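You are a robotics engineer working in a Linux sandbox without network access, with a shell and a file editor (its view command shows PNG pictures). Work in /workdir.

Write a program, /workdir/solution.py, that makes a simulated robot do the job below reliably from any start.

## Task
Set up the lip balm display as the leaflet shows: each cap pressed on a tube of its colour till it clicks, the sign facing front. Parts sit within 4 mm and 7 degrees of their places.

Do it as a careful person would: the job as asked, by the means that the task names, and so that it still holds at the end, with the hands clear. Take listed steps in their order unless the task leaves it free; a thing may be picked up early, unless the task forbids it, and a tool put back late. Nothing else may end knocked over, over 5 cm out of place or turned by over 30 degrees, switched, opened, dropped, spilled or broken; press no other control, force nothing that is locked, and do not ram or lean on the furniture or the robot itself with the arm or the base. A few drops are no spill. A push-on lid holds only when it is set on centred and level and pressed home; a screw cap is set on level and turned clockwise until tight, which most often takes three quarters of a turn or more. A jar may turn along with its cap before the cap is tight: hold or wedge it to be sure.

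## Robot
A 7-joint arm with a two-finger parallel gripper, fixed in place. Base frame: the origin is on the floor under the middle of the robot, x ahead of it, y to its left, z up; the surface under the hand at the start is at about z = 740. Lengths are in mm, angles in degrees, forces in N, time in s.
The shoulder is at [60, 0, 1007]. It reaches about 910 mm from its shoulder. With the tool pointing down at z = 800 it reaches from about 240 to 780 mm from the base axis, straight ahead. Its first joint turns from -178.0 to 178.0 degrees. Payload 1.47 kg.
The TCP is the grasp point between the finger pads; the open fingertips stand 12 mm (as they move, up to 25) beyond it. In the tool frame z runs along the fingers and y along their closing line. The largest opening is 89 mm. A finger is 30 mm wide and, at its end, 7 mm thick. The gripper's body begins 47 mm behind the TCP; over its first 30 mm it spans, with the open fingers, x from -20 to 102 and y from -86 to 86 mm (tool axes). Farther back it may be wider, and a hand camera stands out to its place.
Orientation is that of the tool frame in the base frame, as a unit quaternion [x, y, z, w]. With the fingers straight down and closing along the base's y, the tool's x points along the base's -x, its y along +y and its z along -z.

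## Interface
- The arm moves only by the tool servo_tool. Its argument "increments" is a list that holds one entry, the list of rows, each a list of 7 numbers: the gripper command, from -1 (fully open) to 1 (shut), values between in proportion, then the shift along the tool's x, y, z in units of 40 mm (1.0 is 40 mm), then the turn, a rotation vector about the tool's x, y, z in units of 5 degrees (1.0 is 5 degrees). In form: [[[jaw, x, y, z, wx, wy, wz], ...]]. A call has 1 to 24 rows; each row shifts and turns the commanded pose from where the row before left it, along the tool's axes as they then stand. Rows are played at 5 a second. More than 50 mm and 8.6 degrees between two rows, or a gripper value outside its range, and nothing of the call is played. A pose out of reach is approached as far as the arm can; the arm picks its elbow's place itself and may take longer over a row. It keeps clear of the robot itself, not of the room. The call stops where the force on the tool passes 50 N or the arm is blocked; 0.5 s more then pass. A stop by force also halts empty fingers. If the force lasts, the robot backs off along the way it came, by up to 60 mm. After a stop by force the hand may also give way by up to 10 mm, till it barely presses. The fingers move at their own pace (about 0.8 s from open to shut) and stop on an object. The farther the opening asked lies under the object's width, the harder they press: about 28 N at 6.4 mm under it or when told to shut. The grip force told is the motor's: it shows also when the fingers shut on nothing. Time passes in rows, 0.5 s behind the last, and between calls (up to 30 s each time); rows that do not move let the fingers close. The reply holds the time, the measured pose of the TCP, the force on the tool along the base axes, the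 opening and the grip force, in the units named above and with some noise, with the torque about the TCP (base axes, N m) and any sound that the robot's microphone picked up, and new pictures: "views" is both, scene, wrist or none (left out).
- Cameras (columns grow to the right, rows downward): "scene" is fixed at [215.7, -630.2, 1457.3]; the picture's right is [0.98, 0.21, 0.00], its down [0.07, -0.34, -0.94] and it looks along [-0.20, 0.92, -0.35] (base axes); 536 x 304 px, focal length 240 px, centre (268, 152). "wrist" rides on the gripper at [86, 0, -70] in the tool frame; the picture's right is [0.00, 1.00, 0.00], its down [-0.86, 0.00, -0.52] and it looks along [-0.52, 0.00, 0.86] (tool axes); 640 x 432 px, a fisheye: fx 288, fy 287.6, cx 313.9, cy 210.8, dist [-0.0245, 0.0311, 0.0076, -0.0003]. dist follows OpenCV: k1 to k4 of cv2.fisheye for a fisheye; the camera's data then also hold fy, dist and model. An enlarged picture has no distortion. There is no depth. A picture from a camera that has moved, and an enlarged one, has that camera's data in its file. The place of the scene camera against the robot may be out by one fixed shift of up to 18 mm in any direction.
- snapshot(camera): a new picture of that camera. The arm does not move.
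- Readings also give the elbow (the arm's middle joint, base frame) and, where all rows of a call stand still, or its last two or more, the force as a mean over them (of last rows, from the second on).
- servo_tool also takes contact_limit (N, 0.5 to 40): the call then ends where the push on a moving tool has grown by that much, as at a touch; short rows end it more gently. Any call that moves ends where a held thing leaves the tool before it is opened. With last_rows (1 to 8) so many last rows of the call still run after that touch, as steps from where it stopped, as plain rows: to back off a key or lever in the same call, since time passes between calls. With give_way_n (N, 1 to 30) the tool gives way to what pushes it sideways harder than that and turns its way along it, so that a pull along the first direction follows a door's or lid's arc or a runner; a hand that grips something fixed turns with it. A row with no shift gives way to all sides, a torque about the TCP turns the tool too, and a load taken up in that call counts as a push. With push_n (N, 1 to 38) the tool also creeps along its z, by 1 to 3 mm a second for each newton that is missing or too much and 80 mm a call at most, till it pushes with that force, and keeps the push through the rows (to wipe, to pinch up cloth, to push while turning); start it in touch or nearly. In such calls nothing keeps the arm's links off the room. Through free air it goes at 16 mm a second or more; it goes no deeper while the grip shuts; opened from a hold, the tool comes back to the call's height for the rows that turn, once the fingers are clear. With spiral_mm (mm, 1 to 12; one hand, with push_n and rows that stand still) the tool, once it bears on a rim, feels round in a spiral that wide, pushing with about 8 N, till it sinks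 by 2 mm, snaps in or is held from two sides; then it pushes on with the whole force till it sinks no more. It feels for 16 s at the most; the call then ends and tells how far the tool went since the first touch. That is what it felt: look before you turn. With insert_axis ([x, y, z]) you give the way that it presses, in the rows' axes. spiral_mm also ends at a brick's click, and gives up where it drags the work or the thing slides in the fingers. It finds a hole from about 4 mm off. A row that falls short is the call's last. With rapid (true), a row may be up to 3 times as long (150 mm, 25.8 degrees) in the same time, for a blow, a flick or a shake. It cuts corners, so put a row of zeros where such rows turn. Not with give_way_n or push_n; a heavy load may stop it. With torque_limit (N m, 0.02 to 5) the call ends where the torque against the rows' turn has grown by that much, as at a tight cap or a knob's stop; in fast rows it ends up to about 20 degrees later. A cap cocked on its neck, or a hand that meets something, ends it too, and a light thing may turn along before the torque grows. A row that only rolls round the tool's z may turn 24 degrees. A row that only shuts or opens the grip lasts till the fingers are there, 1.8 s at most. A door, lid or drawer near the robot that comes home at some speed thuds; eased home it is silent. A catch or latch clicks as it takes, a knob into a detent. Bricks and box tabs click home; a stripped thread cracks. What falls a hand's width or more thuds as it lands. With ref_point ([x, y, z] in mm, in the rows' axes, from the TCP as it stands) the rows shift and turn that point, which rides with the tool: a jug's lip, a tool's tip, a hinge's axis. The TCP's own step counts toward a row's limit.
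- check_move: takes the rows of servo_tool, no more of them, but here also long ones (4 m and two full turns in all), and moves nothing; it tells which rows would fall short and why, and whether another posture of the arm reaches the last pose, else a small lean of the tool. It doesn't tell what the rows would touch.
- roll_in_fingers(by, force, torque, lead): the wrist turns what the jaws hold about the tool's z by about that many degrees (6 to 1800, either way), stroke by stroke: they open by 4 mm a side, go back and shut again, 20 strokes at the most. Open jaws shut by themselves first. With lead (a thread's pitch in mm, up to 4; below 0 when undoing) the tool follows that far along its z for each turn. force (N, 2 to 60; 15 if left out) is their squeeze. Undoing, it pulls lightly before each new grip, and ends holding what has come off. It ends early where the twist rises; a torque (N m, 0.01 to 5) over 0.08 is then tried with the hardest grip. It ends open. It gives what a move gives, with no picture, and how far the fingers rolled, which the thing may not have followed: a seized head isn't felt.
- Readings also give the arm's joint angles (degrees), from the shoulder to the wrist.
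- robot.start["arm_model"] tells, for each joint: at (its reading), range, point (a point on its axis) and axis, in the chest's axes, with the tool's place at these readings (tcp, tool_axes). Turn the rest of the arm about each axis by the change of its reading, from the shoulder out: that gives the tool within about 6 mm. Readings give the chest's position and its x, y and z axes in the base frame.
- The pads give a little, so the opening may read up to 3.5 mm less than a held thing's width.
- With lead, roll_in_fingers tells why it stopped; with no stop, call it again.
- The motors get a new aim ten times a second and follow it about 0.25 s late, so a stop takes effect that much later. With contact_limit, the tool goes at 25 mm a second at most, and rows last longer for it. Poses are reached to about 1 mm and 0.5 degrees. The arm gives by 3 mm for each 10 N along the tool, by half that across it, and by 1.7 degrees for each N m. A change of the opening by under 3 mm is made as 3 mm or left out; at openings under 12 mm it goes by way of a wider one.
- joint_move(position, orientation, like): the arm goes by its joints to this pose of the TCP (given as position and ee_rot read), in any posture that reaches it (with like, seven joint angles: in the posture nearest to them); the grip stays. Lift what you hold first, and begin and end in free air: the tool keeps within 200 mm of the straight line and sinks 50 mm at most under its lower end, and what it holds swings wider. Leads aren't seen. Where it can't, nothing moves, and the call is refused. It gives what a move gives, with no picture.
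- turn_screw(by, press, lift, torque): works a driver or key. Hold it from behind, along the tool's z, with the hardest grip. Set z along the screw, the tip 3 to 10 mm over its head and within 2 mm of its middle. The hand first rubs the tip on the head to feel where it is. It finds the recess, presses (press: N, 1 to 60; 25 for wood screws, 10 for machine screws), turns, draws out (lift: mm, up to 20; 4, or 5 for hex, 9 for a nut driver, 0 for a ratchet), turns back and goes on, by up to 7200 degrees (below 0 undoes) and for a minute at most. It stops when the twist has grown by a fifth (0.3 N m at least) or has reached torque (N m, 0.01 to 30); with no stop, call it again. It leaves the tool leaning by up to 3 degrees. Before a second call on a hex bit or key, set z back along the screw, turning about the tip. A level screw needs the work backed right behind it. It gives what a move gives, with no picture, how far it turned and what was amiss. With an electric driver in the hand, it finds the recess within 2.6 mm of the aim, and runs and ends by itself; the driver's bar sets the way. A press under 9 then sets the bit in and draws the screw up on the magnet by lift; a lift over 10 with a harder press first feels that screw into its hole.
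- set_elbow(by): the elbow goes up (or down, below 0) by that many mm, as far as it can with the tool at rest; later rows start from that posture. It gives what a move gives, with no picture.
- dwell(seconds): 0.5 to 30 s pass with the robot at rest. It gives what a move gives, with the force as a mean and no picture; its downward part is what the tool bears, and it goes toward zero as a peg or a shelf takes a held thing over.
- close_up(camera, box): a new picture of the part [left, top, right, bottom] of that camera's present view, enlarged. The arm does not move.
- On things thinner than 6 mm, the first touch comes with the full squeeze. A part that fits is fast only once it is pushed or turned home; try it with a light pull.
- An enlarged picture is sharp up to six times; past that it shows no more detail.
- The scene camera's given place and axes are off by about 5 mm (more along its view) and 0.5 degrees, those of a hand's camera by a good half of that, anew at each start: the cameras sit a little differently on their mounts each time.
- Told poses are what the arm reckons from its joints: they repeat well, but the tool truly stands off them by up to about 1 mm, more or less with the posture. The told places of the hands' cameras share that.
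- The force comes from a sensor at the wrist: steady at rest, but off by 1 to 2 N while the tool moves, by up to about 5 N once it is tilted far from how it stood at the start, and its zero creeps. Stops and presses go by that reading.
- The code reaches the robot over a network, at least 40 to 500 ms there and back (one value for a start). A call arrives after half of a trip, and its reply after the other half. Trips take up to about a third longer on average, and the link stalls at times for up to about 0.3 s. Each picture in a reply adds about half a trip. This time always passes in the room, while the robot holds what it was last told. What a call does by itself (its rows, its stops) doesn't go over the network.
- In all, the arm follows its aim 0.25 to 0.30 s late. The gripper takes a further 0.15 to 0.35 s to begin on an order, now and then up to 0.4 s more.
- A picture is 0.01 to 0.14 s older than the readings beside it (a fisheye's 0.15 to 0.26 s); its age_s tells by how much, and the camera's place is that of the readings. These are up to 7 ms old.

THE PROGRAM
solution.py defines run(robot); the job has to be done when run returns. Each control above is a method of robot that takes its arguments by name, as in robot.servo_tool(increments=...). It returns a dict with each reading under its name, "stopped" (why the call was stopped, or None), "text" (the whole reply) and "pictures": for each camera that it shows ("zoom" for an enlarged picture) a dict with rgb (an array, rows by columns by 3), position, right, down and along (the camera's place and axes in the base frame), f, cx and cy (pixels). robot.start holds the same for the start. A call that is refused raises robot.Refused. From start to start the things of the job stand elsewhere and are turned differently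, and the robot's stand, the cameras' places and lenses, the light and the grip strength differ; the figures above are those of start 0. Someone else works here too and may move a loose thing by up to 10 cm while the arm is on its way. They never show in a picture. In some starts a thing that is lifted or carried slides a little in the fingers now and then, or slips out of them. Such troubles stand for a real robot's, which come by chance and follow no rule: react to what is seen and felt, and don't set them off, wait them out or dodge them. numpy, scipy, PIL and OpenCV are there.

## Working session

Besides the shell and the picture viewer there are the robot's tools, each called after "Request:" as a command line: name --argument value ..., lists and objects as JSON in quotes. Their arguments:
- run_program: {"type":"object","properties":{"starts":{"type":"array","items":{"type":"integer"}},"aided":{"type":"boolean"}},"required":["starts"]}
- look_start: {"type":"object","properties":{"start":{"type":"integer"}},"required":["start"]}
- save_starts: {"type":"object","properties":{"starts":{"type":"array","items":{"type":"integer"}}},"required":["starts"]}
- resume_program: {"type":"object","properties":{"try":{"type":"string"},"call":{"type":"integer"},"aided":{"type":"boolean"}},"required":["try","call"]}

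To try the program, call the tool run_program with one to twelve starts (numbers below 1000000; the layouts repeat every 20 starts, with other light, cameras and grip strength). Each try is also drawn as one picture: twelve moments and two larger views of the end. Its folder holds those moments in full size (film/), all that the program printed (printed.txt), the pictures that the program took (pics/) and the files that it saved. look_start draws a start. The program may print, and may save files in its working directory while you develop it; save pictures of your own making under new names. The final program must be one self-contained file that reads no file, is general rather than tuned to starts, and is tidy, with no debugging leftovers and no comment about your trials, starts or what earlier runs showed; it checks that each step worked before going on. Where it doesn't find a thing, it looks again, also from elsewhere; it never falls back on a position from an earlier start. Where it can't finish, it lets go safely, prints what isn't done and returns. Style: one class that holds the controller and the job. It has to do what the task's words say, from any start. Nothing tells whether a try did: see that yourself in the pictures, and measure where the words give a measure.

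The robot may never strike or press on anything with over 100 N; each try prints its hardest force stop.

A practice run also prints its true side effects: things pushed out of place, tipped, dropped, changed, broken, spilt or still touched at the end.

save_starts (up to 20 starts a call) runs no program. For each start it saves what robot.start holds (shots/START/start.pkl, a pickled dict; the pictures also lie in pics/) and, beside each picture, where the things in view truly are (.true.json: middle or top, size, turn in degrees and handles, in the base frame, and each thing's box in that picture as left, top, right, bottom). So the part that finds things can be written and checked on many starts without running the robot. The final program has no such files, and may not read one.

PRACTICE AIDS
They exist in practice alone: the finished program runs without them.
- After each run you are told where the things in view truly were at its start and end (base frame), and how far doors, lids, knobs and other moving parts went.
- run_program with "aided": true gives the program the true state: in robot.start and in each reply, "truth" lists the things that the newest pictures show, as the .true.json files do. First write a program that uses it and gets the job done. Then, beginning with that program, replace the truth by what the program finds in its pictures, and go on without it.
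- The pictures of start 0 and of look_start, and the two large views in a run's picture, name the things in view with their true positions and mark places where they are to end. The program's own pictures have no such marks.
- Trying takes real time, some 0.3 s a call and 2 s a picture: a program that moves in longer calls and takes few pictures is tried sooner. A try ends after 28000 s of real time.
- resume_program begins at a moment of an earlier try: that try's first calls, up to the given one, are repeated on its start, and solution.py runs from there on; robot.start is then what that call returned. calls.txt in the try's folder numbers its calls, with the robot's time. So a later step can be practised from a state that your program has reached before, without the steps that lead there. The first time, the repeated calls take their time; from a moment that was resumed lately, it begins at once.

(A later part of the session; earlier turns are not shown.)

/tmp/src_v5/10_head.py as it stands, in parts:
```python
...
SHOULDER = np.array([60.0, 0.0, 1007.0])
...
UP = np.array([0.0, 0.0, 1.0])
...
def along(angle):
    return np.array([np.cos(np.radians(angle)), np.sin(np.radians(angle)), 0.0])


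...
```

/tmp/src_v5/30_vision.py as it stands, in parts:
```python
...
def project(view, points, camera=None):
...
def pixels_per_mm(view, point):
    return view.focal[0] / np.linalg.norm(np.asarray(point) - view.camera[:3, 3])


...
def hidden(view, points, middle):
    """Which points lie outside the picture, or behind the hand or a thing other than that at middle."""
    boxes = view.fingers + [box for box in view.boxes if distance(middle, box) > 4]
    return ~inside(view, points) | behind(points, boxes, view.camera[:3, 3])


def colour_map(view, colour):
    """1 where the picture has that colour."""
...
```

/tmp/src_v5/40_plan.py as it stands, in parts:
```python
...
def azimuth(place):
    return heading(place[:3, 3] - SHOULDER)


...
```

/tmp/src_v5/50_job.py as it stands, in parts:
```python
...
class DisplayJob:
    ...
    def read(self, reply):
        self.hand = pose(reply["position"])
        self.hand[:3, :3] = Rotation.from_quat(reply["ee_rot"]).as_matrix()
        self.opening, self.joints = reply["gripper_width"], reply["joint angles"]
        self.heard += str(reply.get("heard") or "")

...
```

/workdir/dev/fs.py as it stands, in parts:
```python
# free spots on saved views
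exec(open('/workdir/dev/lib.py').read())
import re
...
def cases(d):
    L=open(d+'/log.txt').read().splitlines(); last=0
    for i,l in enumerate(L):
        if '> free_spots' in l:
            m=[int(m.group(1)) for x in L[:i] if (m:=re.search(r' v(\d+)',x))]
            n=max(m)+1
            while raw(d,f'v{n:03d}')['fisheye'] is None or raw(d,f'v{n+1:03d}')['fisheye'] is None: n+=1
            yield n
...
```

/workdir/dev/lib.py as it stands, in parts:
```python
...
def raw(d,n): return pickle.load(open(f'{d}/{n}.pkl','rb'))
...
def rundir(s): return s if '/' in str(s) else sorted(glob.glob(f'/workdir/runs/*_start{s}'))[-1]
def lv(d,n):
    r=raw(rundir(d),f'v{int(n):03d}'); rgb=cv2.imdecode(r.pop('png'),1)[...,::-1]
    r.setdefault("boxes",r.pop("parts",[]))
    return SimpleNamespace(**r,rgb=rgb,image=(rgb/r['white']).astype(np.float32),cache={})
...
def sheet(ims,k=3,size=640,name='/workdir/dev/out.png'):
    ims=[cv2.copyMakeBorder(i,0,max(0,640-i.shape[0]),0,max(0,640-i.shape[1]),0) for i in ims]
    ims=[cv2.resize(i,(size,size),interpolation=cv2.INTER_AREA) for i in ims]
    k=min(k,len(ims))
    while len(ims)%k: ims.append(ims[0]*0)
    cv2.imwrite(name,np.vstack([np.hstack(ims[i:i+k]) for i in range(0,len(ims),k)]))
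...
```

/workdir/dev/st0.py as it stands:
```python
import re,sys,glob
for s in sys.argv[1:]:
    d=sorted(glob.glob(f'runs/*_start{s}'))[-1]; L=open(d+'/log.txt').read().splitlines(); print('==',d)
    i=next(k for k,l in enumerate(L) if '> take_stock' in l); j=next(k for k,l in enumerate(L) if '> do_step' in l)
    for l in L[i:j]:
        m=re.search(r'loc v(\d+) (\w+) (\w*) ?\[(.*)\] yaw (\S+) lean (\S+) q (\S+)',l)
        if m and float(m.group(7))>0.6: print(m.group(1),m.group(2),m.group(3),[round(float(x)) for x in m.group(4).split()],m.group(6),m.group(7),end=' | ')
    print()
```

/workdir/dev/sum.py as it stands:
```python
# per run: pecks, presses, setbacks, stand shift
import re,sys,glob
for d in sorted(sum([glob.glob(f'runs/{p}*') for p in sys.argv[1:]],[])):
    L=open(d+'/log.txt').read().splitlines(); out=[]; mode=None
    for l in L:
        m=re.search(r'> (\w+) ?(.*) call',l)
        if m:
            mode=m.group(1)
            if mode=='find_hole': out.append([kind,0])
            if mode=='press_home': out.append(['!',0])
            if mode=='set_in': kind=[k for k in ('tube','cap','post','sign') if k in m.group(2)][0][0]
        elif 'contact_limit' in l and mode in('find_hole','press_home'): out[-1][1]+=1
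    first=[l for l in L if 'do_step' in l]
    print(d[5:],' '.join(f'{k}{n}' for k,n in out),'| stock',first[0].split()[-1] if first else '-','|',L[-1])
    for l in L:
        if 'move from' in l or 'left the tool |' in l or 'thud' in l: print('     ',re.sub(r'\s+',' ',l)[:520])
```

Request:
run_program --starts '[86,87,88,89,90,91,92,93,94,95]'

```text
start 86: the program ran to its end; ended at 694 s after 398 calls; force stops 0; side effects: none; picture: runs/039_start86/film.png
truly, at the start (base frame, mm): display stand middle [354.0, -92.0, 766.0], turned -177.0 degrees; mint lip balm middle [366.0, 87.0, 776.0], turned -142.0 degrees; rose lip balm middle [310.0, 126.0, 776.0], turned -117.0 degrees; honey lip balm middle [410.0, 140.0, 776.0], turned -92.0 degrees; mint lip balm middle [317.0, 80.0, 776.0], turned -67.0 degrees; rose lip balm middle [416.0, 94.0, 776.0], turned -42.0 degrees; honey lip balm middle [360.0, 133.0, 776.0], turned -17.0 degrees; sign post middle [485.0, -270.0, 806.0], turned -87.0 degrees; sign post middle [489.0, -330.0, 806.0], turned -177.0 degrees; display sign middle [523.0, -298.0, 781.0], turned -87.0 degrees; balm cap middle [289.0, -220.0, 757.0], turned 74.0 degrees; balm cap middle [372.0, -292.0, 757.0], turned 74.0 degrees; balm cap middle [324.0, -278.0, 757.0], turned 74.0 degrees; balm cap middle [385.0, -248.0, 757.0], turned 74.0 degrees; balm cap middle [355.0, -223.0, 757.0], turned -73.0 degrees; balm cap middle [276.0, -264.0, 757.0], turned 74.0 degrees
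truly, at the end (base frame, mm): display stand middle [354.0, -92.0, 766.0], turned -177.0 degrees; mint lip balm middle [396.0, -45.0, 781.0], turned 113.0 degrees; rose lip balm middle [355.0, -94.0, 803.0], turned -158.0 degrees; honey lip balm middle [307.0, -50.0, 781.0], turned -20.0 degrees; mint lip balm middle [400.0, -92.0, 803.0], turned -169.0 degrees; rose lip balm middle [352.0, -47.0, 781.0], turned 156.0 degrees; honey lip balm middle [310.0, -97.0, 803.0], turned -114.0 degrees; sign post middle [425.0, -138.0, 825.0], turned -177.0 degrees; sign post middle [289.0, -146.0, 824.0], turned 3.0 degrees; display sign middle [357.0, -143.0, 875.0], turned -177.0 degrees; balm cap middle [400.0, -92.0, 830.0], turned 100.0 degrees; balm cap middle [352.0, -47.0, 808.0], turned 51.0 degrees; balm cap middle [307.0, -50.0, 808.0], turned 38.0 degrees; balm cap middle [396.0, -45.0, 808.0], turned 71.0 degrees; balm cap middle [355.0, -94.0, 830.0], turned -40.0 degrees; balm cap middle [310.0, -97.0, 830.0], turned 90.0 degrees
right post: a move fell short (stopped in row 2: the held thing left the tool; the commanded pose is now the measured one)
The display is set up.

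start 87: the program ran to its end; ended at 794 s after 367 calls; force stops 0; side effects: none; picture: runs/039_start87/film.png
truly, at the start (base frame, mm): display stand middle [437.0, -236.0, 766.0], turned 8.0 degrees; mint lip balm middle [311.0, -90.0, 776.0], turned -161.0 degrees; rose lip balm middle [270.0, -35.0, 776.0], turned -136.0 degrees; honey lip balm middle [369.0, -54.0, 776.0], turned -111.0 degrees; mint lip balm middle [262.0, -80.0, 776.0], turned -86.0 degrees; rose lip balm middle [360.0, -99.0, 776.0], turned -61.0 degrees; honey lip balm middle [319.0, -45.0, 776.0], turned -36.0 degrees; sign post middle [475.0, -411.0, 806.0], turned -87.0 degrees; sign post middle [478.0, -470.0, 806.0], turned -177.0 degrees; display sign middle [513.0, -439.0, 781.0], turned -87.0 degrees; balm cap middle [262.0, -346.0, 757.0], turned 106.0 degrees; balm cap middle [354.0, -405.0, 757.0], turned 94.0 degrees; balm cap middle [304.0, -409.0, 757.0], turned 94.0 degrees; balm cap middle [351.0, -360.0, 757.0], turned 94.0 degrees; balm cap middle [301.0, -363.0, 757.0], turned 94.0 degrees; balm cap middle [254.0, -412.0, 757.0], turned 94.0 degrees
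truly, at the end (base frame, mm): display stand middle [437.0, -236.0, 766.0], turned 8.0 degrees; mint lip balm middle [399.0, -288.0, 781.0], turned 132.0 degrees; rose lip balm middle [437.0, -234.0, 803.0], turned -128.0 degrees; honey lip balm middle [488.0, -275.0, 781.0], turned -178.0 degrees; mint lip balm middle [393.0, -241.0, 803.0], turned -22.0 degrees; rose lip balm middle [444.0, -281.0, 781.0], turned -67.0 degrees; honey lip balm middle [482.0, -228.0, 803.0], turned 47.0 degrees; sign post middle [363.0, -197.0, 824.0], turned 8.0 degrees; sign post middle [497.0, -177.0, 825.0], turned -172.0 degrees; display sign middle [429.0, -187.0, 875.0], turned 8.0 degrees; balm cap middle [393.0, -241.0, 830.0], turned -171.0 degrees; balm cap middle [444.0, -281.0, 808.0], turned 61.0 degrees; balm cap middle [488.0, -275.0, 808.0], turned 70.0 degrees; balm cap middle [399.0, -288.0, 808.0], turned 58.0 degrees; balm cap middle [437.0, -234.0, 830.0], turned 140.0 degrees; balm cap middle [482.0, -228.0, 830.0], turned 150.0 degrees
The display is set up.

start 88: the program ran to its end; ended at 619 s after 344 calls; force stops 0; side effects: none; picture: runs/039_start88/film.png
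truly, at the start (base frame, mm): display stand middle [420.0, 242.0, 766.0], turned -108.0 degrees; mint lip balm middle [307.0, 390.0, 776.0], turned -79.0 degrees; rose lip balm middle [247.0, 358.0, 776.0], turned -54.0 degrees; honey lip balm middle [279.0, 452.0, 776.0], turned -29.0 degrees; mint lip balm middle [290.0, 343.0, 776.0], turned -4.0 degrees; rose lip balm middle [323.0, 438.0, 776.0], turned 21.0 degrees; honey lip balm middle [263.0, 405.0, 776.0], turned 46.0 degrees; sign post middle [620.0, 205.0, 806.0], turned -46.0 degrees; sign post middle [661.0, 162.0, 806.0], turned -136.0 degrees; display sign middle [667.0, 209.0, 781.0], turned -46.0 degrees; balm cap middle [477.0, 82.0, 757.0], turned 138.0 degrees; balm cap middle [578.0, 126.0, 757.0], turned 138.0 degrees; balm cap middle [544.0, 89.0, 757.0], turned 138.0 degrees; balm cap middle [544.0, 157.0, 757.0], turned 138.0 degrees; balm cap middle [510.0, 120.0, 757.0], turned 138.0 degrees; balm cap middle [511.0, 52.0, 757.0], turned 138.0 degrees
truly, at the end (base frame, mm): display stand middle [420.0, 242.0, 766.0], turned -108.0 degrees; mint lip balm middle [391.0, 298.0, 781.0], turned -160.0 degrees; rose lip balm middle [422.0, 242.0, 803.0], turned -52.0 degrees; honey lip balm middle [364.0, 213.0, 781.0], turned -104.0 degrees; mint lip balm middle [436.0, 284.0, 803.0], turned 54.0 degrees; rose lip balm middle [377.0, 255.0, 781.0], turned -177.0 degrees; honey lip balm middle [408.0, 199.0, 803.0], turned 104.0 degrees; sign post middle [488.0, 291.0, 824.0], turned -108.0 degrees; sign post middle [447.0, 162.0, 824.0], turned 72.0 degrees; display sign middle [468.0, 226.0, 875.0], turned -108.0 degrees; balm cap middle [436.0, 284.0, 830.0], turned 179.0 degrees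; balm cap middle [377.0, 255.0, 808.0], turned 171.0 degrees; balm cap middle [364.0, 213.0, 808.0], turned 111.0 degrees; balm cap middle [391.0, 298.0, 808.0], turned 168.0 degrees; balm cap middle [422.0, 242.0, 830.0], turned -177.0 degrees; balm cap middle [408.0, 199.0, 830.0], turned -173.0 degrees
The display is set up.

start 89: the program ran to its end; ended at 692 s after 375 calls; force stops 0; side effects: none; picture: runs/039_start89/film.png
truly, at the start (base frame, mm): display stand middle [498.0, 237.0, 766.0], turned 60.0 degrees; mint lip balm middle [334.0, 361.0, 776.0], turned -113.0 degrees; rose lip balm middle [266.0, 368.0, 776.0], turned -88.0 degrees; honey lip balm middle [347.0, 428.0, 776.0], turned -63.0 degrees; mint lip balm middle [294.0, 331.0, 776.0], turned -38.0 degrees; rose lip balm middle [374.0, 391.0, 776.0], turned -13.0 degrees; honey lip balm middle [307.0, 398.0, 776.0], turned 12.0 degrees; sign post middle [685.0, 136.0, 806.0], turned -47.0 degrees; sign post middle [726.0, 92.0, 806.0], turned -137.0 degrees; display sign middle [732.0, 139.0, 781.0], turned -47.0 degrees; balm cap middle [509.0, 17.0, 757.0], turned 129.0 degrees; balm cap middle [616.0, 44.0, 757.0], turned 129.0 degrees; balm cap middle [577.0, 13.0, 757.0], turned 129.0 degrees; balm cap middle [587.0, 80.0, 757.0], turned 129.0 degrees; balm cap middle [548.0, 48.0, 757.0], turned 129.0 degrees; balm cap middle [538.0, -19.0, 757.0], turned 129.0 degrees
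truly, at the end (base frame, mm): display stand middle [498.0, 237.0, 766.0], turned 60.0 degrees; mint lip balm middle [514.0, 175.0, 781.0], turned 159.0 degrees; rose lip balm middle [496.0, 238.0, 803.0], turned -103.0 degrees; honey lip balm middle [560.0, 253.0, 781.0], turned -150.0 degrees; mint lip balm middle [474.0, 199.0, 803.0], turned -131.0 degrees; rose lip balm middle [537.0, 214.0, 781.0], turned -138.0 degrees; honey lip balm middle [519.0, 277.0, 803.0], turned -65.0 degrees; sign post middle [421.0, 203.0, 824.0], turned 60.0 degrees; sign post middle [489.0, 321.0, 824.0], turned -120.0 degrees; display sign middle [456.0, 262.0, 875.0], turned 60.0 degrees; balm cap middle [474.0, 199.0, 830.0], turned 171.0 degrees; balm cap middle [537.0, 214.0, 808.0], turned 120.0 degrees; balm cap middle [560.0, 253.0, 808.0], turned 90.0 degrees; balm cap middle [514.0, 175.0, 808.0], turned 118.0 degrees; balm cap middle [496.0, 238.0, 830.0], turned 171.0 degrees; balm cap middle [519.0, 277.0, 830.0], turned 178.0 degrees
sign: the sign is not where it was
The display is set up.

start 90: the program ran to its end; ended at 666 s after 340 calls; force stops 0; side effects: none; picture: runs/039_start90/film.png
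truly, at the start (base frame, mm): display stand middle [358.0, 246.0, 766.0], turned 81.0 degrees; mint lip balm middle [297.0, 467.0, 776.0], turned -91.0 degrees; rose lip balm middle [232.0, 447.0, 776.0], turned -66.0 degrees; honey lip balm middle [283.0, 534.0, 776.0], turned -41.0 degrees; mint lip balm middle [272.0, 424.0, 776.0], turned -16.0 degrees; rose lip balm middle [322.0, 510.0, 776.0], turned 9.0 degrees; honey lip balm middle [257.0, 490.0, 776.0], turned 34.0 degrees; sign post middle [640.0, 245.0, 806.0], turned -44.0 degrees; sign post middle [684.0, 204.0, 806.0], turned -134.0 degrees; display sign middle [687.0, 251.0, 781.0], turned -44.0 degrees; balm cap middle [498.0, 124.0, 757.0], turned -165.0 degrees; balm cap middle [596.0, 99.0, 757.0], turned 110.0 degrees; balm cap middle [549.0, 82.0, 757.0], turned 110.0 degrees; balm cap middle [580.0, 142.0, 757.0], turned 110.0 degrees; balm cap middle [533.0, 125.0, 757.0], turned 110.0 degrees; balm cap middle [502.0, 65.0, 757.0], turned 110.0 degrees
truly, at the end (base frame, mm): display stand middle [358.0, 246.0, 766.0], turned 81.0 degrees; mint lip balm middle [396.0, 195.0, 781.0], turned -159.0 degrees; rose lip balm middle [356.0, 247.0, 803.0], turned -64.0 degrees; honey lip balm middle [410.0, 284.0, 781.0], turned -120.0 degrees; mint lip balm middle [350.0, 203.0, 803.0], turned -131.0 degrees; rose lip balm middle [403.0, 239.0, 781.0], turned -114.0 degrees; honey lip balm middle [363.0, 292.0, 803.0], turned -58.0 degrees; sign post middle [298.0, 187.0, 824.0], turned 81.0 degrees; sign post middle [319.0, 321.0, 824.0], turned -99.0 degrees; display sign middle [309.0, 254.0, 875.0], turned 81.0 degrees; balm cap middle [350.0, 203.0, 830.0], turned -123.0 degrees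; balm cap middle [403.0, 239.0, 808.0], turned 93.0 degrees; balm cap middle [410.0, 284.0, 808.0], turned 91.0 degrees; balm cap middle [396.0, 195.0, 808.0], turned 122.0 degrees; balm cap middle [356.0, 247.0, 830.0], turned 166.0 degrees; balm cap middle [364.0, 292.0, 831.0], turned 164.0 degrees
The display is set up.

start 91: the program ran to its end; ended at 642 s after 365 calls; force stops 0; side effects: none; picture: runs/039_start91/film.png
truly, at the start (base frame, mm): display stand middle [483.0, -173.0, 766.0], turned 104.0 degrees; mint lip balm middle [368.0, -19.0, 776.0], turned -146.0 degrees; rose lip balm middle [315.0, 23.0, 776.0], turned -121.0 degrees; honey lip balm middle [415.0, 30.0, 776.0], turned -96.0 degrees; mint lip balm middle [318.0, -23.0, 776.0], turned -71.0 degrees; rose lip balm middle [418.0, -16.0, 776.0], turned -46.0 degrees; honey lip balm middle [365.0, 27.0, 776.0], turned -21.0 degrees; sign post middle [558.0, -376.0, 806.0], turned -91.0 degrees; sign post middle [557.0, -436.0, 806.0], turned 179.0 degrees; display sign middle [594.0, -406.0, 781.0], turned -91.0 degrees; balm cap middle [285.0, -388.0, 757.0], turned 29.0 degrees; balm cap middle [399.0, -385.0, 757.0], turned 108.0 degrees; balm cap middle [351.0, -401.0, 757.0], turned 108.0 degrees; balm cap middle [385.0, -342.0, 757.0], turned 108.0 degrees; balm cap middle [337.0, -357.0, 757.0], turned 108.0 degrees; balm cap middle [303.0, -416.0, 757.0], turned 108.0 degrees
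truly, at the end (base frame, mm): display stand middle [483.0, -173.0, 766.0], turned 104.0 degrees; mint lip balm middle [538.0, -205.0, 781.0], turned -131.0 degrees; rose lip balm middle [481.0, -173.0, 803.0], turned 176.0 degrees; honey lip balm middle [516.0, -118.0, 781.0], turned -86.0 degrees; mint lip balm middle [492.0, -217.0, 803.0], turned -14.0 degrees; rose lip balm middle [526.0, -162.0, 781.0], turned 28.0 degrees; honey lip balm middle [470.0, -130.0, 803.0], turned -174.0 degrees; sign post middle [451.0, -251.0, 824.0], turned 105.0 degrees; sign post middle [417.0, -119.0, 824.0], turned -76.0 degrees; display sign middle [434.0, -185.0, 875.0], turned 104.0 degrees; balm cap middle [492.0, -217.0, 830.0], turned 48.0 degrees; balm cap middle [526.0, -162.0, 808.0], turned 171.0 degrees; balm cap middle [516.0, -118.0, 808.0], turned 169.0 degrees; balm cap middle [538.0, -205.0, 808.0], turned 172.0 degrees; balm cap middle [481.0, -173.0, 830.0], turned 96.0 degrees; balm cap middle [470.0, -130.0, 830.0], turned 112.0 degrees
The display is set up.

start 92: the program ran to its end; ended at 592 s after 361 calls; force stops 0; side effects: none; picture: runs/039_start92/film.png
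truly, at the start (base frame, mm): display stand middle [400.0, 279.0, 766.0], turned -173.0 degrees; mint lip balm middle [304.0, 463.0, 776.0], turned -116.0 degrees; rose lip balm middle [237.0, 474.0, 776.0], turned -91.0 degrees; honey lip balm middle [320.0, 529.0, 776.0], turned -66.0 degrees; mint lip balm middle [263.0, 436.0, 776.0], turned -41.0 degrees; rose lip balm middle [346.0, 491.0, 776.0], turned -16.0 degrees; honey lip balm middle [279.0, 502.0, 776.0], turned 9.0 degrees; sign post middle [593.0, 340.0, 806.0], turned -50.0 degrees; sign post middle [632.0, 294.0, 806.0], turned -140.0 degrees; display sign middle [640.0, 340.0, 781.0], turned -50.0 degrees; balm cap middle [476.0, 118.0, 757.0], turned 127.0 degrees; balm cap middle [583.0, 141.0, 757.0], turned 127.0 degrees; balm cap middle [543.0, 111.0, 757.0], turned 127.0 degrees; balm cap middle [556.0, 178.0, 757.0], turned 127.0 degrees; balm cap middle [516.0, 148.0, 757.0], turned 127.0 degrees; balm cap middle [503.0, 81.0, 757.0], turned 127.0 degrees
truly, at the end (base frame, mm): display stand middle [400.0, 279.0, 766.0], turned -173.0 degrees; mint lip balm middle [440.0, 329.0, 781.0], turned -83.0 degrees; rose lip balm middle [401.0, 277.0, 803.0], turned -147.0 degrees; honey lip balm middle [350.0, 319.0, 781.0], turned -29.0 degrees; mint lip balm middle [445.0, 283.0, 803.0], turned -127.0 degrees; rose lip balm middle [395.0, 324.0, 781.0], turned 171.0 degrees; honey lip balm middle [356.0, 272.0, 803.0], turned -93.0 degrees; sign post middle [474.0, 238.0, 824.0], turned -173.0 degrees; sign post middle [338.0, 222.0, 825.0], turned 7.0 degrees; display sign middle [407.0, 230.0, 875.0], turned -173.0 degrees; balm cap middle [445.0, 283.0, 830.0], turned 135.0 degrees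; balm cap middle [395.0, 324.0, 808.0], turned -150.0 degrees; balm cap middle [350.0, 319.0, 808.0], turned -147.0 degrees; balm cap middle [440.0, 329.0, 808.0], turned -159.0 degrees; balm cap middle [401.0, 277.0, 830.0], turned 135.0 degrees; balm cap middle [356.0, 272.0, 830.0], turned 134.0 degrees
The display is set up.

start 93: the program ran to its end; ended at 641 s after 365 calls; force stops 0; side effects: none; picture: runs/039_start93/film.png
truly, at the start (base frame, mm): display stand middle [491.0, -98.0, 766.0], turned 167.0 degrees; mint lip balm middle [538.0, 86.0, 776.0], turned -127.0 degrees; rose lip balm middle [474.0, 109.0, 776.0], turned -102.0 degrees; honey lip balm middle [565.0, 148.0, 776.0], turned -77.0 degrees; mint lip balm middle [492.0, 66.0, 776.0], turned -52.0 degrees; rose lip balm middle [584.0, 106.0, 776.0], turned -27.0 degrees; honey lip balm middle [520.0, 128.0, 776.0], turned -2.0 degrees; sign post middle [514.0, -269.0, 806.0], turned -81.0 degrees; sign post middle [524.0, -328.0, 806.0], turned -171.0 degrees; display sign middle [555.0, -293.0, 781.0], turned -81.0 degrees; balm cap middle [312.0, -264.0, 757.0], turned 88.0 degrees; balm cap middle [411.0, -313.0, 757.0], turned 88.0 degrees; balm cap middle [361.0, -312.0, 757.0], turned 88.0 degrees; balm cap middle [430.0, -253.0, 757.0], turned 28.0 degrees; balm cap middle [362.0, -266.0, 757.0], turned 88.0 degrees; balm cap middle [311.0, -310.0, 757.0], turned 88.0 degrees
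truly, at the end (base frame, mm): display stand middle [491.0, -98.0, 766.0], turned 167.0 degrees; mint lip balm middle [545.0, -65.0, 781.0], turned -67.0 degrees; rose lip balm middle [491.0, -100.0, 803.0], turned -130.0 degrees; honey lip balm middle [457.0, -44.0, 781.0], turned -16.0 degrees; mint lip balm middle [535.0, -111.0, 803.0], turned 13.0 degrees; rose lip balm middle [501.0, -54.0, 781.0], turned -85.0 degrees; honey lip balm middle [447.0, -89.0, 803.0], turned -120.0 degrees; sign post middle [546.0, -163.0, 824.0], turned 166.0 degrees; sign post middle [413.0, -131.0, 824.0], turned -13.0 degrees; display sign middle [480.0, -146.0, 875.0], turned 166.0 degrees; balm cap middle [535.0, -111.0, 830.0], turned 113.0 degrees; balm cap middle [501.0, -54.0, 808.0], turned -134.0 degrees; balm cap middle [457.0, -44.0, 808.0], turned -156.0 degrees; balm cap middle [545.0, -65.0, 808.0], turned 26.0 degrees; balm cap middle [491.0, -100.0, 830.0], turned 124.0 degrees; balm cap middle [447.0, -89.0, 830.0], turned 126.0 degrees
The display is set up.

start 94: the program ran to its end; ended at 715 s after 350 calls; force stops 0; side effects: none; picture: runs/039_start94/film.png
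truly, at the start (base frame, mm): display stand middle [460.0, 266.0, 766.0], turned -178.0 degrees; mint lip balm middle [271.0, 321.0, 776.0], turned -123.0 degrees; rose lip balm middle [205.0, 340.0, 776.0], turned -98.0 degrees; honey lip balm middle [294.0, 385.0, 776.0], turned -73.0 degrees; mint lip balm middle [226.0, 299.0, 776.0], turned -48.0 degrees; rose lip balm middle [315.0, 344.0, 776.0], turned -23.0 degrees; honey lip balm middle [250.0, 362.0, 776.0], turned 2.0 degrees; sign post middle [643.0, 176.0, 806.0], turned -55.0 degrees; sign post middle [677.0, 126.0, 806.0], turned -145.0 degrees; display sign middle [690.0, 172.0, 781.0], turned -55.0 degrees; balm cap middle [491.0, 7.0, 757.0], turned 152.0 degrees; balm cap middle [579.0, 73.0, 757.0], turned 152.0 degrees; balm cap middle [555.0, 29.0, 757.0], turned 152.0 degrees; balm cap middle [551.0, 84.0, 757.0], turned -25.0 degrees; balm cap middle [515.0, 51.0, 757.0], turned 152.0 degrees; balm cap middle [531.0, -15.0, 757.0], turned 152.0 degrees
truly, at the end (base frame, mm): display stand middle [460.0, 266.0, 766.0], turned -178.0 degrees; mint lip balm middle [504.0, 312.0, 781.0], turned -90.0 degrees; rose lip balm middle [460.0, 264.0, 803.0], turned -144.0 degrees; honey lip balm middle [414.0, 309.0, 781.0], turned -43.0 degrees; mint lip balm middle [506.0, 265.0, 803.0], turned -121.0 degrees; rose lip balm middle [459.0, 311.0, 781.0], turned -21.0 degrees; honey lip balm middle [415.0, 262.0, 803.0], turned -88.0 degrees; sign post middle [530.0, 218.0, 825.0], turned -178.0 degrees; sign post middle [394.0, 214.0, 824.0], turned 2.0 degrees; display sign middle [463.0, 215.0, 875.0], turned -178.0 degrees; balm cap middle [506.0, 265.0, 830.0], turned 174.0 degrees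; balm cap middle [459.0, 311.0, 808.0], turned -97.0 degrees; balm cap middle [414.0, 309.0, 808.0], turned -126.0 degrees; balm cap middle [504.0, 312.0, 809.0], turned 70.0 degrees; balm cap middle [460.0, 264.0, 830.0], turned 156.0 degrees; balm cap middle [415.0, 262.0, 830.0], turned 174.0 degrees
The display is set up.

start 95: the program ran to its end; ended at 647 s after 348 calls; force stops 0; side effects: none; picture: runs/039_start95/film.png
truly, at the start (base frame, mm): display stand middle [372.0, 245.0, 766.0], turned 129.0 degrees; mint lip balm middle [281.0, 426.0, 776.0], turned -136.0 degrees; rose lip balm middle [221.0, 458.0, 776.0], turned -111.0 degrees; honey lip balm middle [318.0, 482.0, 776.0], turned -86.0 degrees; mint lip balm middle [233.0, 413.0, 776.0], turned -61.0 degrees; rose lip balm middle [329.0, 438.0, 776.0], turned -36.0 degrees; honey lip balm middle [270.0, 470.0, 776.0], turned -11.0 degrees; sign post middle [544.0, 315.0, 806.0], turned -46.0 degrees; sign post middle [586.0, 272.0, 806.0], turned -136.0 degrees; display sign middle [592.0, 319.0, 781.0], turned -46.0 degrees; balm cap middle [596.0, 147.0, 757.0], turned 143.0 degrees; balm cap middle [566.0, 107.0, 757.0], turned 143.0 degrees; balm cap middle [559.0, 175.0, 757.0], turned 143.0 degrees; balm cap middle [529.0, 135.0, 757.0], turned 143.0 degrees; pouring block middle [275.0, 448.0, 750.0], turned -76.0 degrees; pale rail middle [92.0, 537.0, 747.0], turned -40.0 degrees
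truly, at the end (base frame, mm): display stand middle [372.0, 245.0, 766.0], turned 129.0 degrees; mint lip balm middle [435.0, 239.0, 781.0], turned -146.0 degrees; rose lip balm middle [370.0, 244.0, 803.0], turned -178.0 degrees; honey lip balm middle [378.0, 309.0, 781.0], turned -105.0 degrees; mint lip balm middle [399.0, 209.0, 803.0], turned -132.0 degrees; rose lip balm middle [407.0, 274.0, 781.0], turned -72.0 degrees; honey lip balm middle [342.0, 278.0, 803.0], turned -13.0 degrees; sign post middle [376.0, 161.0, 824.0], turned 129.0 degrees; sign post middle [290.0, 266.0, 824.0], turned -51.0 degrees; display sign middle [334.0, 213.0, 875.0], turned 129.0 degrees; balm cap middle [399.0, 209.0, 830.0], turned 24.0 degrees; balm cap middle [407.0, 274.0, 808.0], turned 168.0 degrees; balm cap middle [378.0, 309.0, 808.0], turned 179.0 degrees; balm cap middle [435.0, 239.0, 808.0], turned 173.0 degrees; balm cap middle [370.0, 244.0, 830.0], turned 95.0 degrees; balm cap middle [342.0, 278.0, 830.0], turned -112.0 degrees
The display is set up.
```

```bash
cd /workdir && python dev/sum.py 039 | cut -c1-150; python dev/st0.py 89 | cut -c1-2500; grep -B3 -m1 '!! the sign' runs/039_start89/log.txt | cut -c1-200
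```

```text
039_start86 t1 t1 t1 c1 !1 c1 !1 c1 !1 t1 t1 t1 c1 !1 c1 !1 c1 !1 p4 p1 s2 | stock 64 | [ 694.2] end cpu 93
      [ 581.3] call 340 {} p [488.0, -329.9, 893.5] F [0.1, 0.2, 1.9] w 0.0 q7 42.9 | row 2: the held thing left the tool | 
      [ 581.3] move from [ 488.1 -330.2 888.8] yaw -87.3 lean 179.9 to [ 488.1 -330.2 892.8] yaw -87.3 lean 179.9 at [ 488. -329.9 893.5] yaw -87.2 le
039_start87 t1 t1 t1 c1 !1 c1 !1 c1 !1 t1 t1 t1 c1 !1 c1 !1 c1 !1 p1 p4 s2 | stock 63 | [ 794.1] end cpu 79
039_start88 t1 t1 t1 c1 !1 c1 !1 c1 !1 t1 t1 t1 c1 !1 c1 !1 c1 !1 p6 p1 s2 | stock 34 | [ 619.0] end cpu 52
039_start89 t1 t1 t1 c1 !1 c1 !1 c1 !1 t4 t1 t4 c1 !1 c1 !1 c1 !1 p1 p1 s2 | stock 43 | [ 691.5] end cpu 62
039_start90 t1 t1 t1 c1 !1 c1 !1 c1 t4 t1 t1 c1 !1 c1 !1 c1 !1 p4 p1 s2 | stock 32 | [ 665.4] end cpu 49
039_start91 t1 t1 t1 c1 !1 c1 !1 c1 !1 t1 t1 t1 c1 !1 c1 !1 c1 !1 p1 p1 s2 | stock 61 | [ 642.2] end cpu 67
039_start92 t1 t1 t4 c1 !1 c1 !1 c1 !1 t1 t1 t1 c1 !1 c1 !1 c1 !1 p3 p6 s2 | stock 40 | [ 591.5] end cpu 56
039_start93 t1 t1 t4 c1 !1 c1 !1 c1 !1 t1 t1 t2 c1 !1 c1 !1 c1 !1 p1 p1 s2 | stock 57 | [ 640.8] end cpu 65
039_start94 t1 t4 t1 c1 !1 c1 !1 c1 !1 t1 t1 t1 c1 c1 !1 c1 !1 p3 p4 s2 | stock 41 | [ 715.2] end cpu 54
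039_start95 t1 t1 t1 c1 !1 c1 !1 c1 !1 t1 t1 t1 c1 !1 c1 !1 c1 !1 p4 p4 s2 | stock 39 | [ 646.9] end cpu 57
== runs/039_start89
10 tube mint [336, 362, 745] 0.0 0.85 | 10 tube mint [296, 332, 745] 0.0 0.94 | 8 block blue [323, 381, 740] 0.0 0.96 | 10 tube rose [376, 392, 745] 0.0 0.77 | 10 tube rose [268, 369, 745] 0.0 0.83 | 10 tube honey [349, 428, 745] 0.0 0.97 | 10 tube honey [309, 398, 745] 0.0 0.93 | 9 cap mint [591, 80, 748] 0.0 0.92 | 11 cap mint [512, 16, 748] 0.0 0.83 | 8 board wood [566, 31, 740] 0.0 0.91 | 9 cap rose [552, 48, 748] 0.0 0.77 | 10 cap rose [377, 390, 760] 0.0 0.63 | 9 cap rose [620, 44, 748] 0.0 0.87 | 9 cap honey [581, 12, 748] 0.0 0.85 | 11 cap honey [541, -20, 748] 0.0 0.96 | 17 post  [731, 92, 744] 0.0 0.88 | 17 post  [689, 136, 744] 0.0 0.96 | 8 rack wood [721, 126, 740] 0.0 0.82 | 17 sign  [734, 134, 746] 6.6 0.81 | 17 sign  [746, 139, 746] 4.0 0.75 | 17 sign  [746, 137, 746] 4.1 0.79 | 22 sign  [745, 137, 746] 4.2 0.99 | 25 tube rose [543, 54, 748] 0.0 0.67 | 26 tube rose [375, 391, 745] 0.0 0.84 | 
[ 609.9]   > pick sign  call 336
[ 613.3]     loc v84 sign  [736.2 137.3 746. ] yaw -49.1 lean 2.7 q 0.77 
[ 620.2]     loc v85 sign  [738.8 134.9 746. ] yaw -47.7 lean 3.4 q 0.45 
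[ 620.2]     !! the sign is not where it was
```

View /workdir/runs/039_start87/film.png

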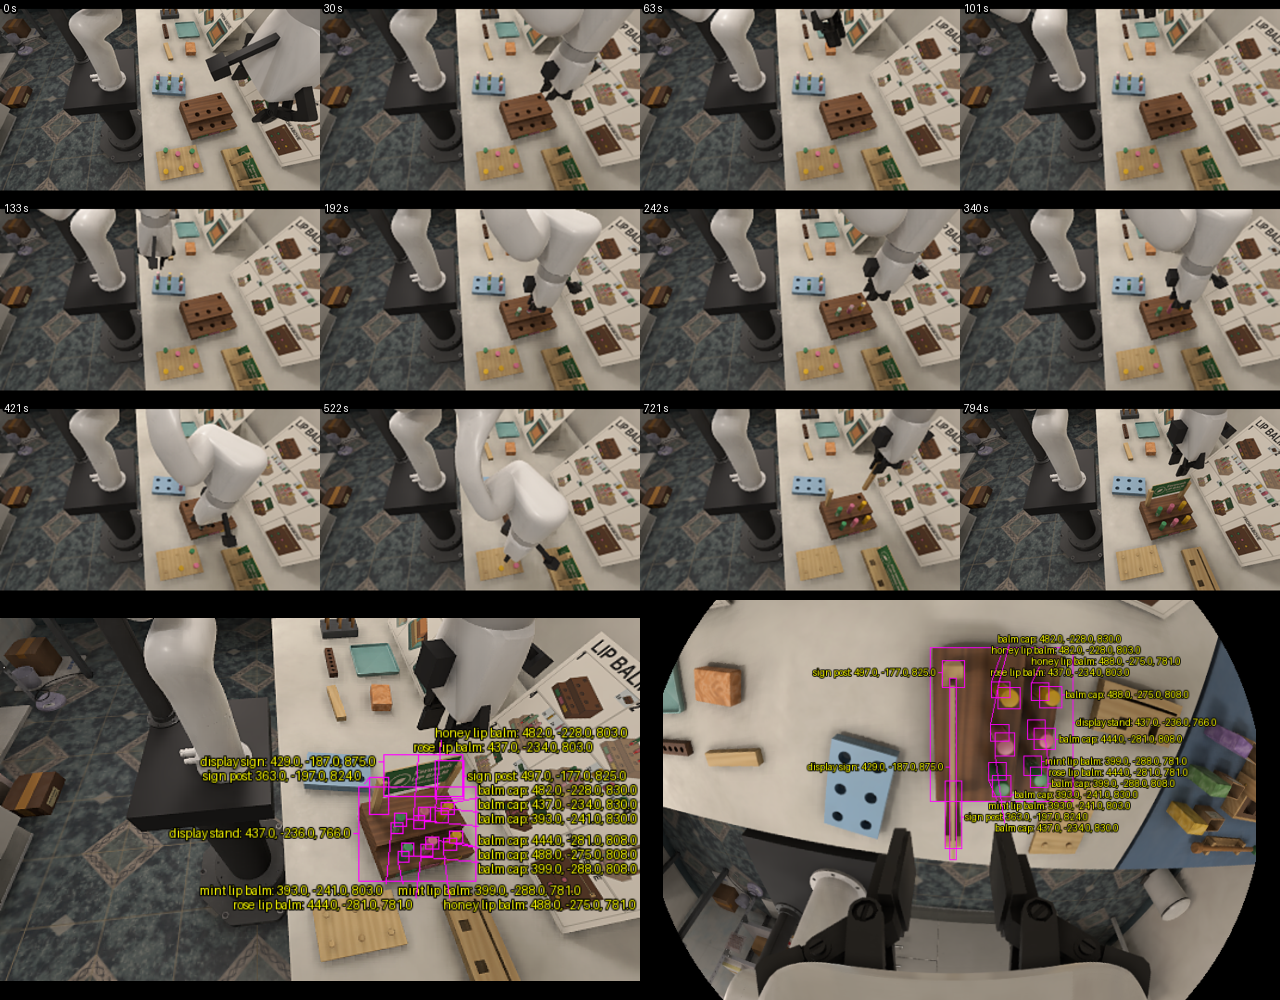

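```bash
cd /workdir && cat > /tmp/t.py <<'EOF'
exec(open('/workdir/dev/lib.py').read())
ims=[]
for s in list(range(76,96)):
    d=rundir(s); best=None
    for n in range(2,40):
        r=raw(d,f'v{n:03d}')
        if r['fisheye'] is None: continue
        v=lv(d,n); k,lab,st,mid=cv2.connectedComponentsWithStats(cv2.morphologyEx(colour_map(v,'brown').astype(np.uint8),cv2.MORPH_OPEN,np.ones((3,3))))
        lit=colour_map(v,'lit')
        for i in range(1,k):
            x,y,w,h,a=st[i]
            if 900<a<5000 and x>5 and y>5 and x+w<635 and a/(w*h)>0.45:
                m=(lab==i); val=v.cache['hsv'][2][m]
                fill=cv2.morphologyEx(m.astype(np.uint8),cv2.MORPH_CLOSE,np.ones((11,11)))>0
                g=(colour_map(v,'mint')*fill).sum(); p=(colour_map(v,'rose')*fill).sum()
                if np.median(val)<0.55 and g>6 and p>6 and (best is None or a>best[0]): best=(a,v,mid[i],max(w,h))
    if best:
        a,v,c,sz=best; im=np.clip(v.image[...,::-1]*200,0,255).astype(np.uint8)
        im=cv2.resize(cv2.getRectSubPix(im,(int(sz*1.7),)*2,tuple(map(float,c))),(640,640),interpolation=cv2.INTER_CUBIC); cv2.putText(im,str(s),(8,60),0,2,(0,0,255),4); ims.append(im)
print(len(ims)); sheet(ims,5,260)
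EOF
python /tmp/t.py
```

```text
0Traceback (most recent call last):
  File "/tmp/t.py", line 20, in <module>
    print(len(ims)); sheet(ims,5,260)
                     ~~~~~^^^^^^^^^^^
  File "<string>", line 26, in sheet
ZeroDivisionError: integer modulo by zero
```

View /workdir/dev/out.png

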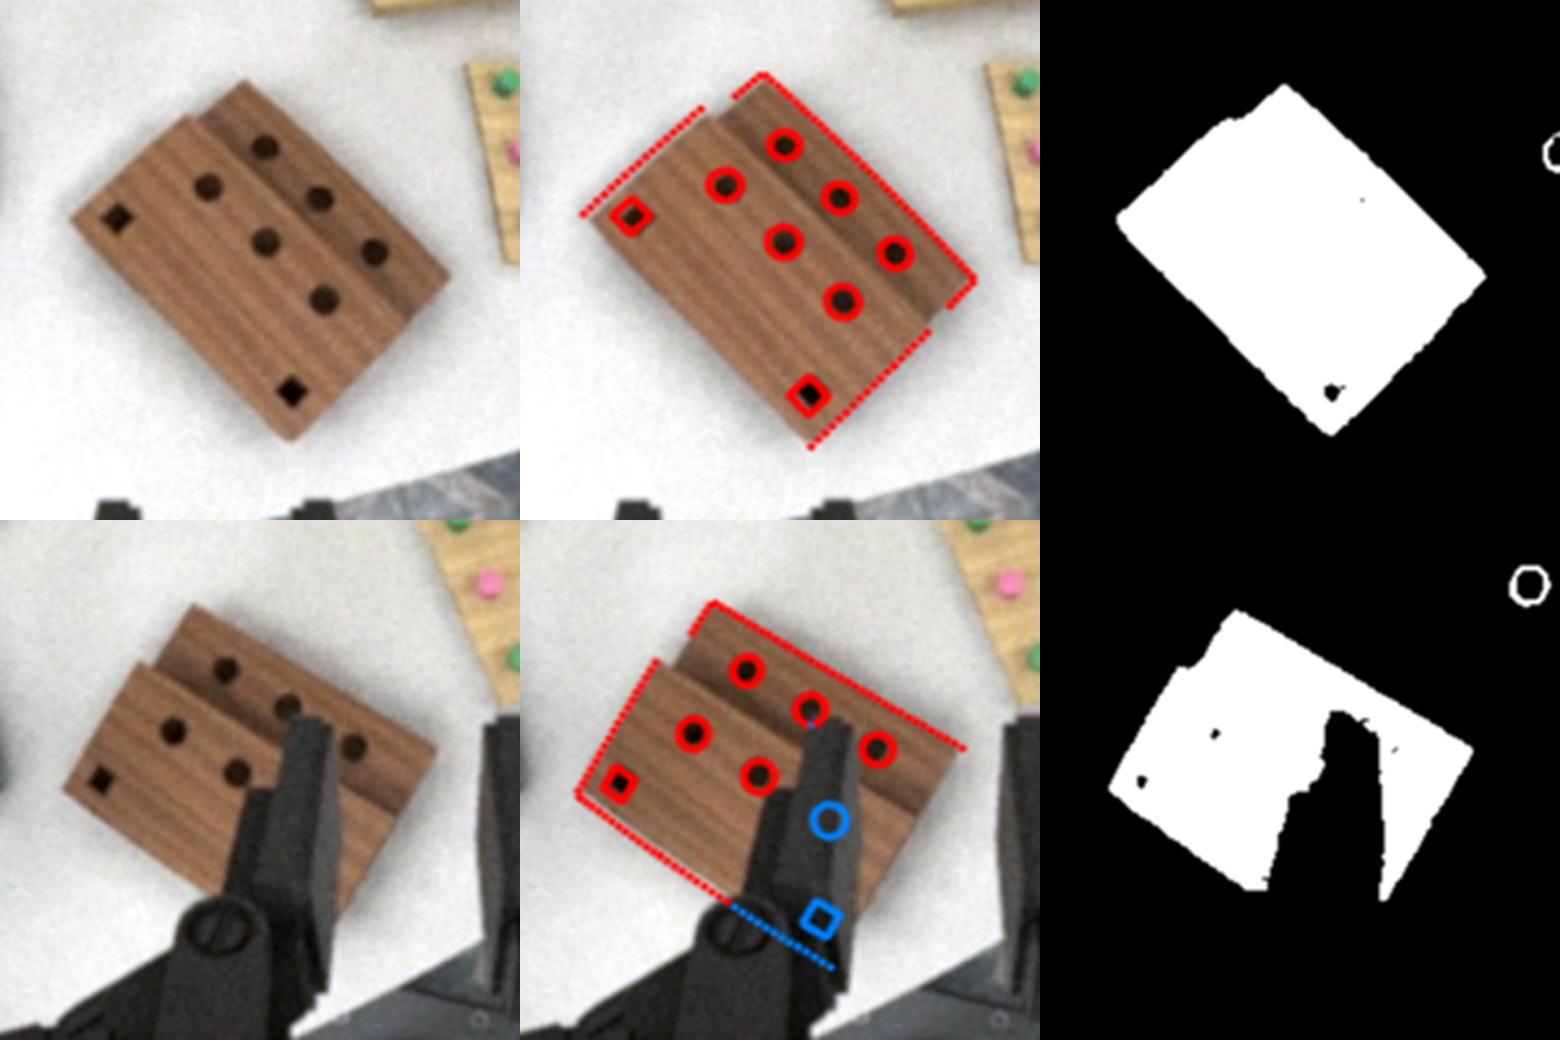

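```bash
cd /workdir && cat > /tmp/t.py <<'EOF'
exec(open('/workdir/dev/lib.py').read())
ims=[]
for s in list(range(76,96)):
    d=rundir(s); F=raw(d,'fits'); R=[P for t,m,k,c,su,P,q in F if k=='rack' and q>0.58][0]; St=[P for t,m,k,c,su,P,q in F if k=='stand' and q>0.7][-1]
    pt=R[:3,3]+150*along(azimuth(R)+75)+70*UP; best=None
    for n in range(2,45):
        r=raw(d,f'v{n:03d}')
        if r['fisheye'] is None: continue
        v=lv(d,n); p=project(v,pt)
        if 60<p[0]<580 and 45<p[1]<250 and not hidden(v,pt[None],SHOULDER)[0] and (best is None or pixels_per_mm(v,pt)>best[0]): best=(pixels_per_mm(v,pt),v,p)
    if best:
        a,v,c=best; im=np.clip(v.image[...,::-1]*200,0,255).astype(np.uint8)
        im=cv2.resize(cv2.getRectSubPix(im,(int(a*260),)*2,tuple(map(float,c))),(640,640),interpolation=cv2.INTER_CUBIC); cv2.putText(im,str(s),(8,60),0,2,(0,0,255),4); ims.append(im)
print(len(ims)); sheet(ims,5,380)
EOF
python /tmp/t.py
```

```text
16
```

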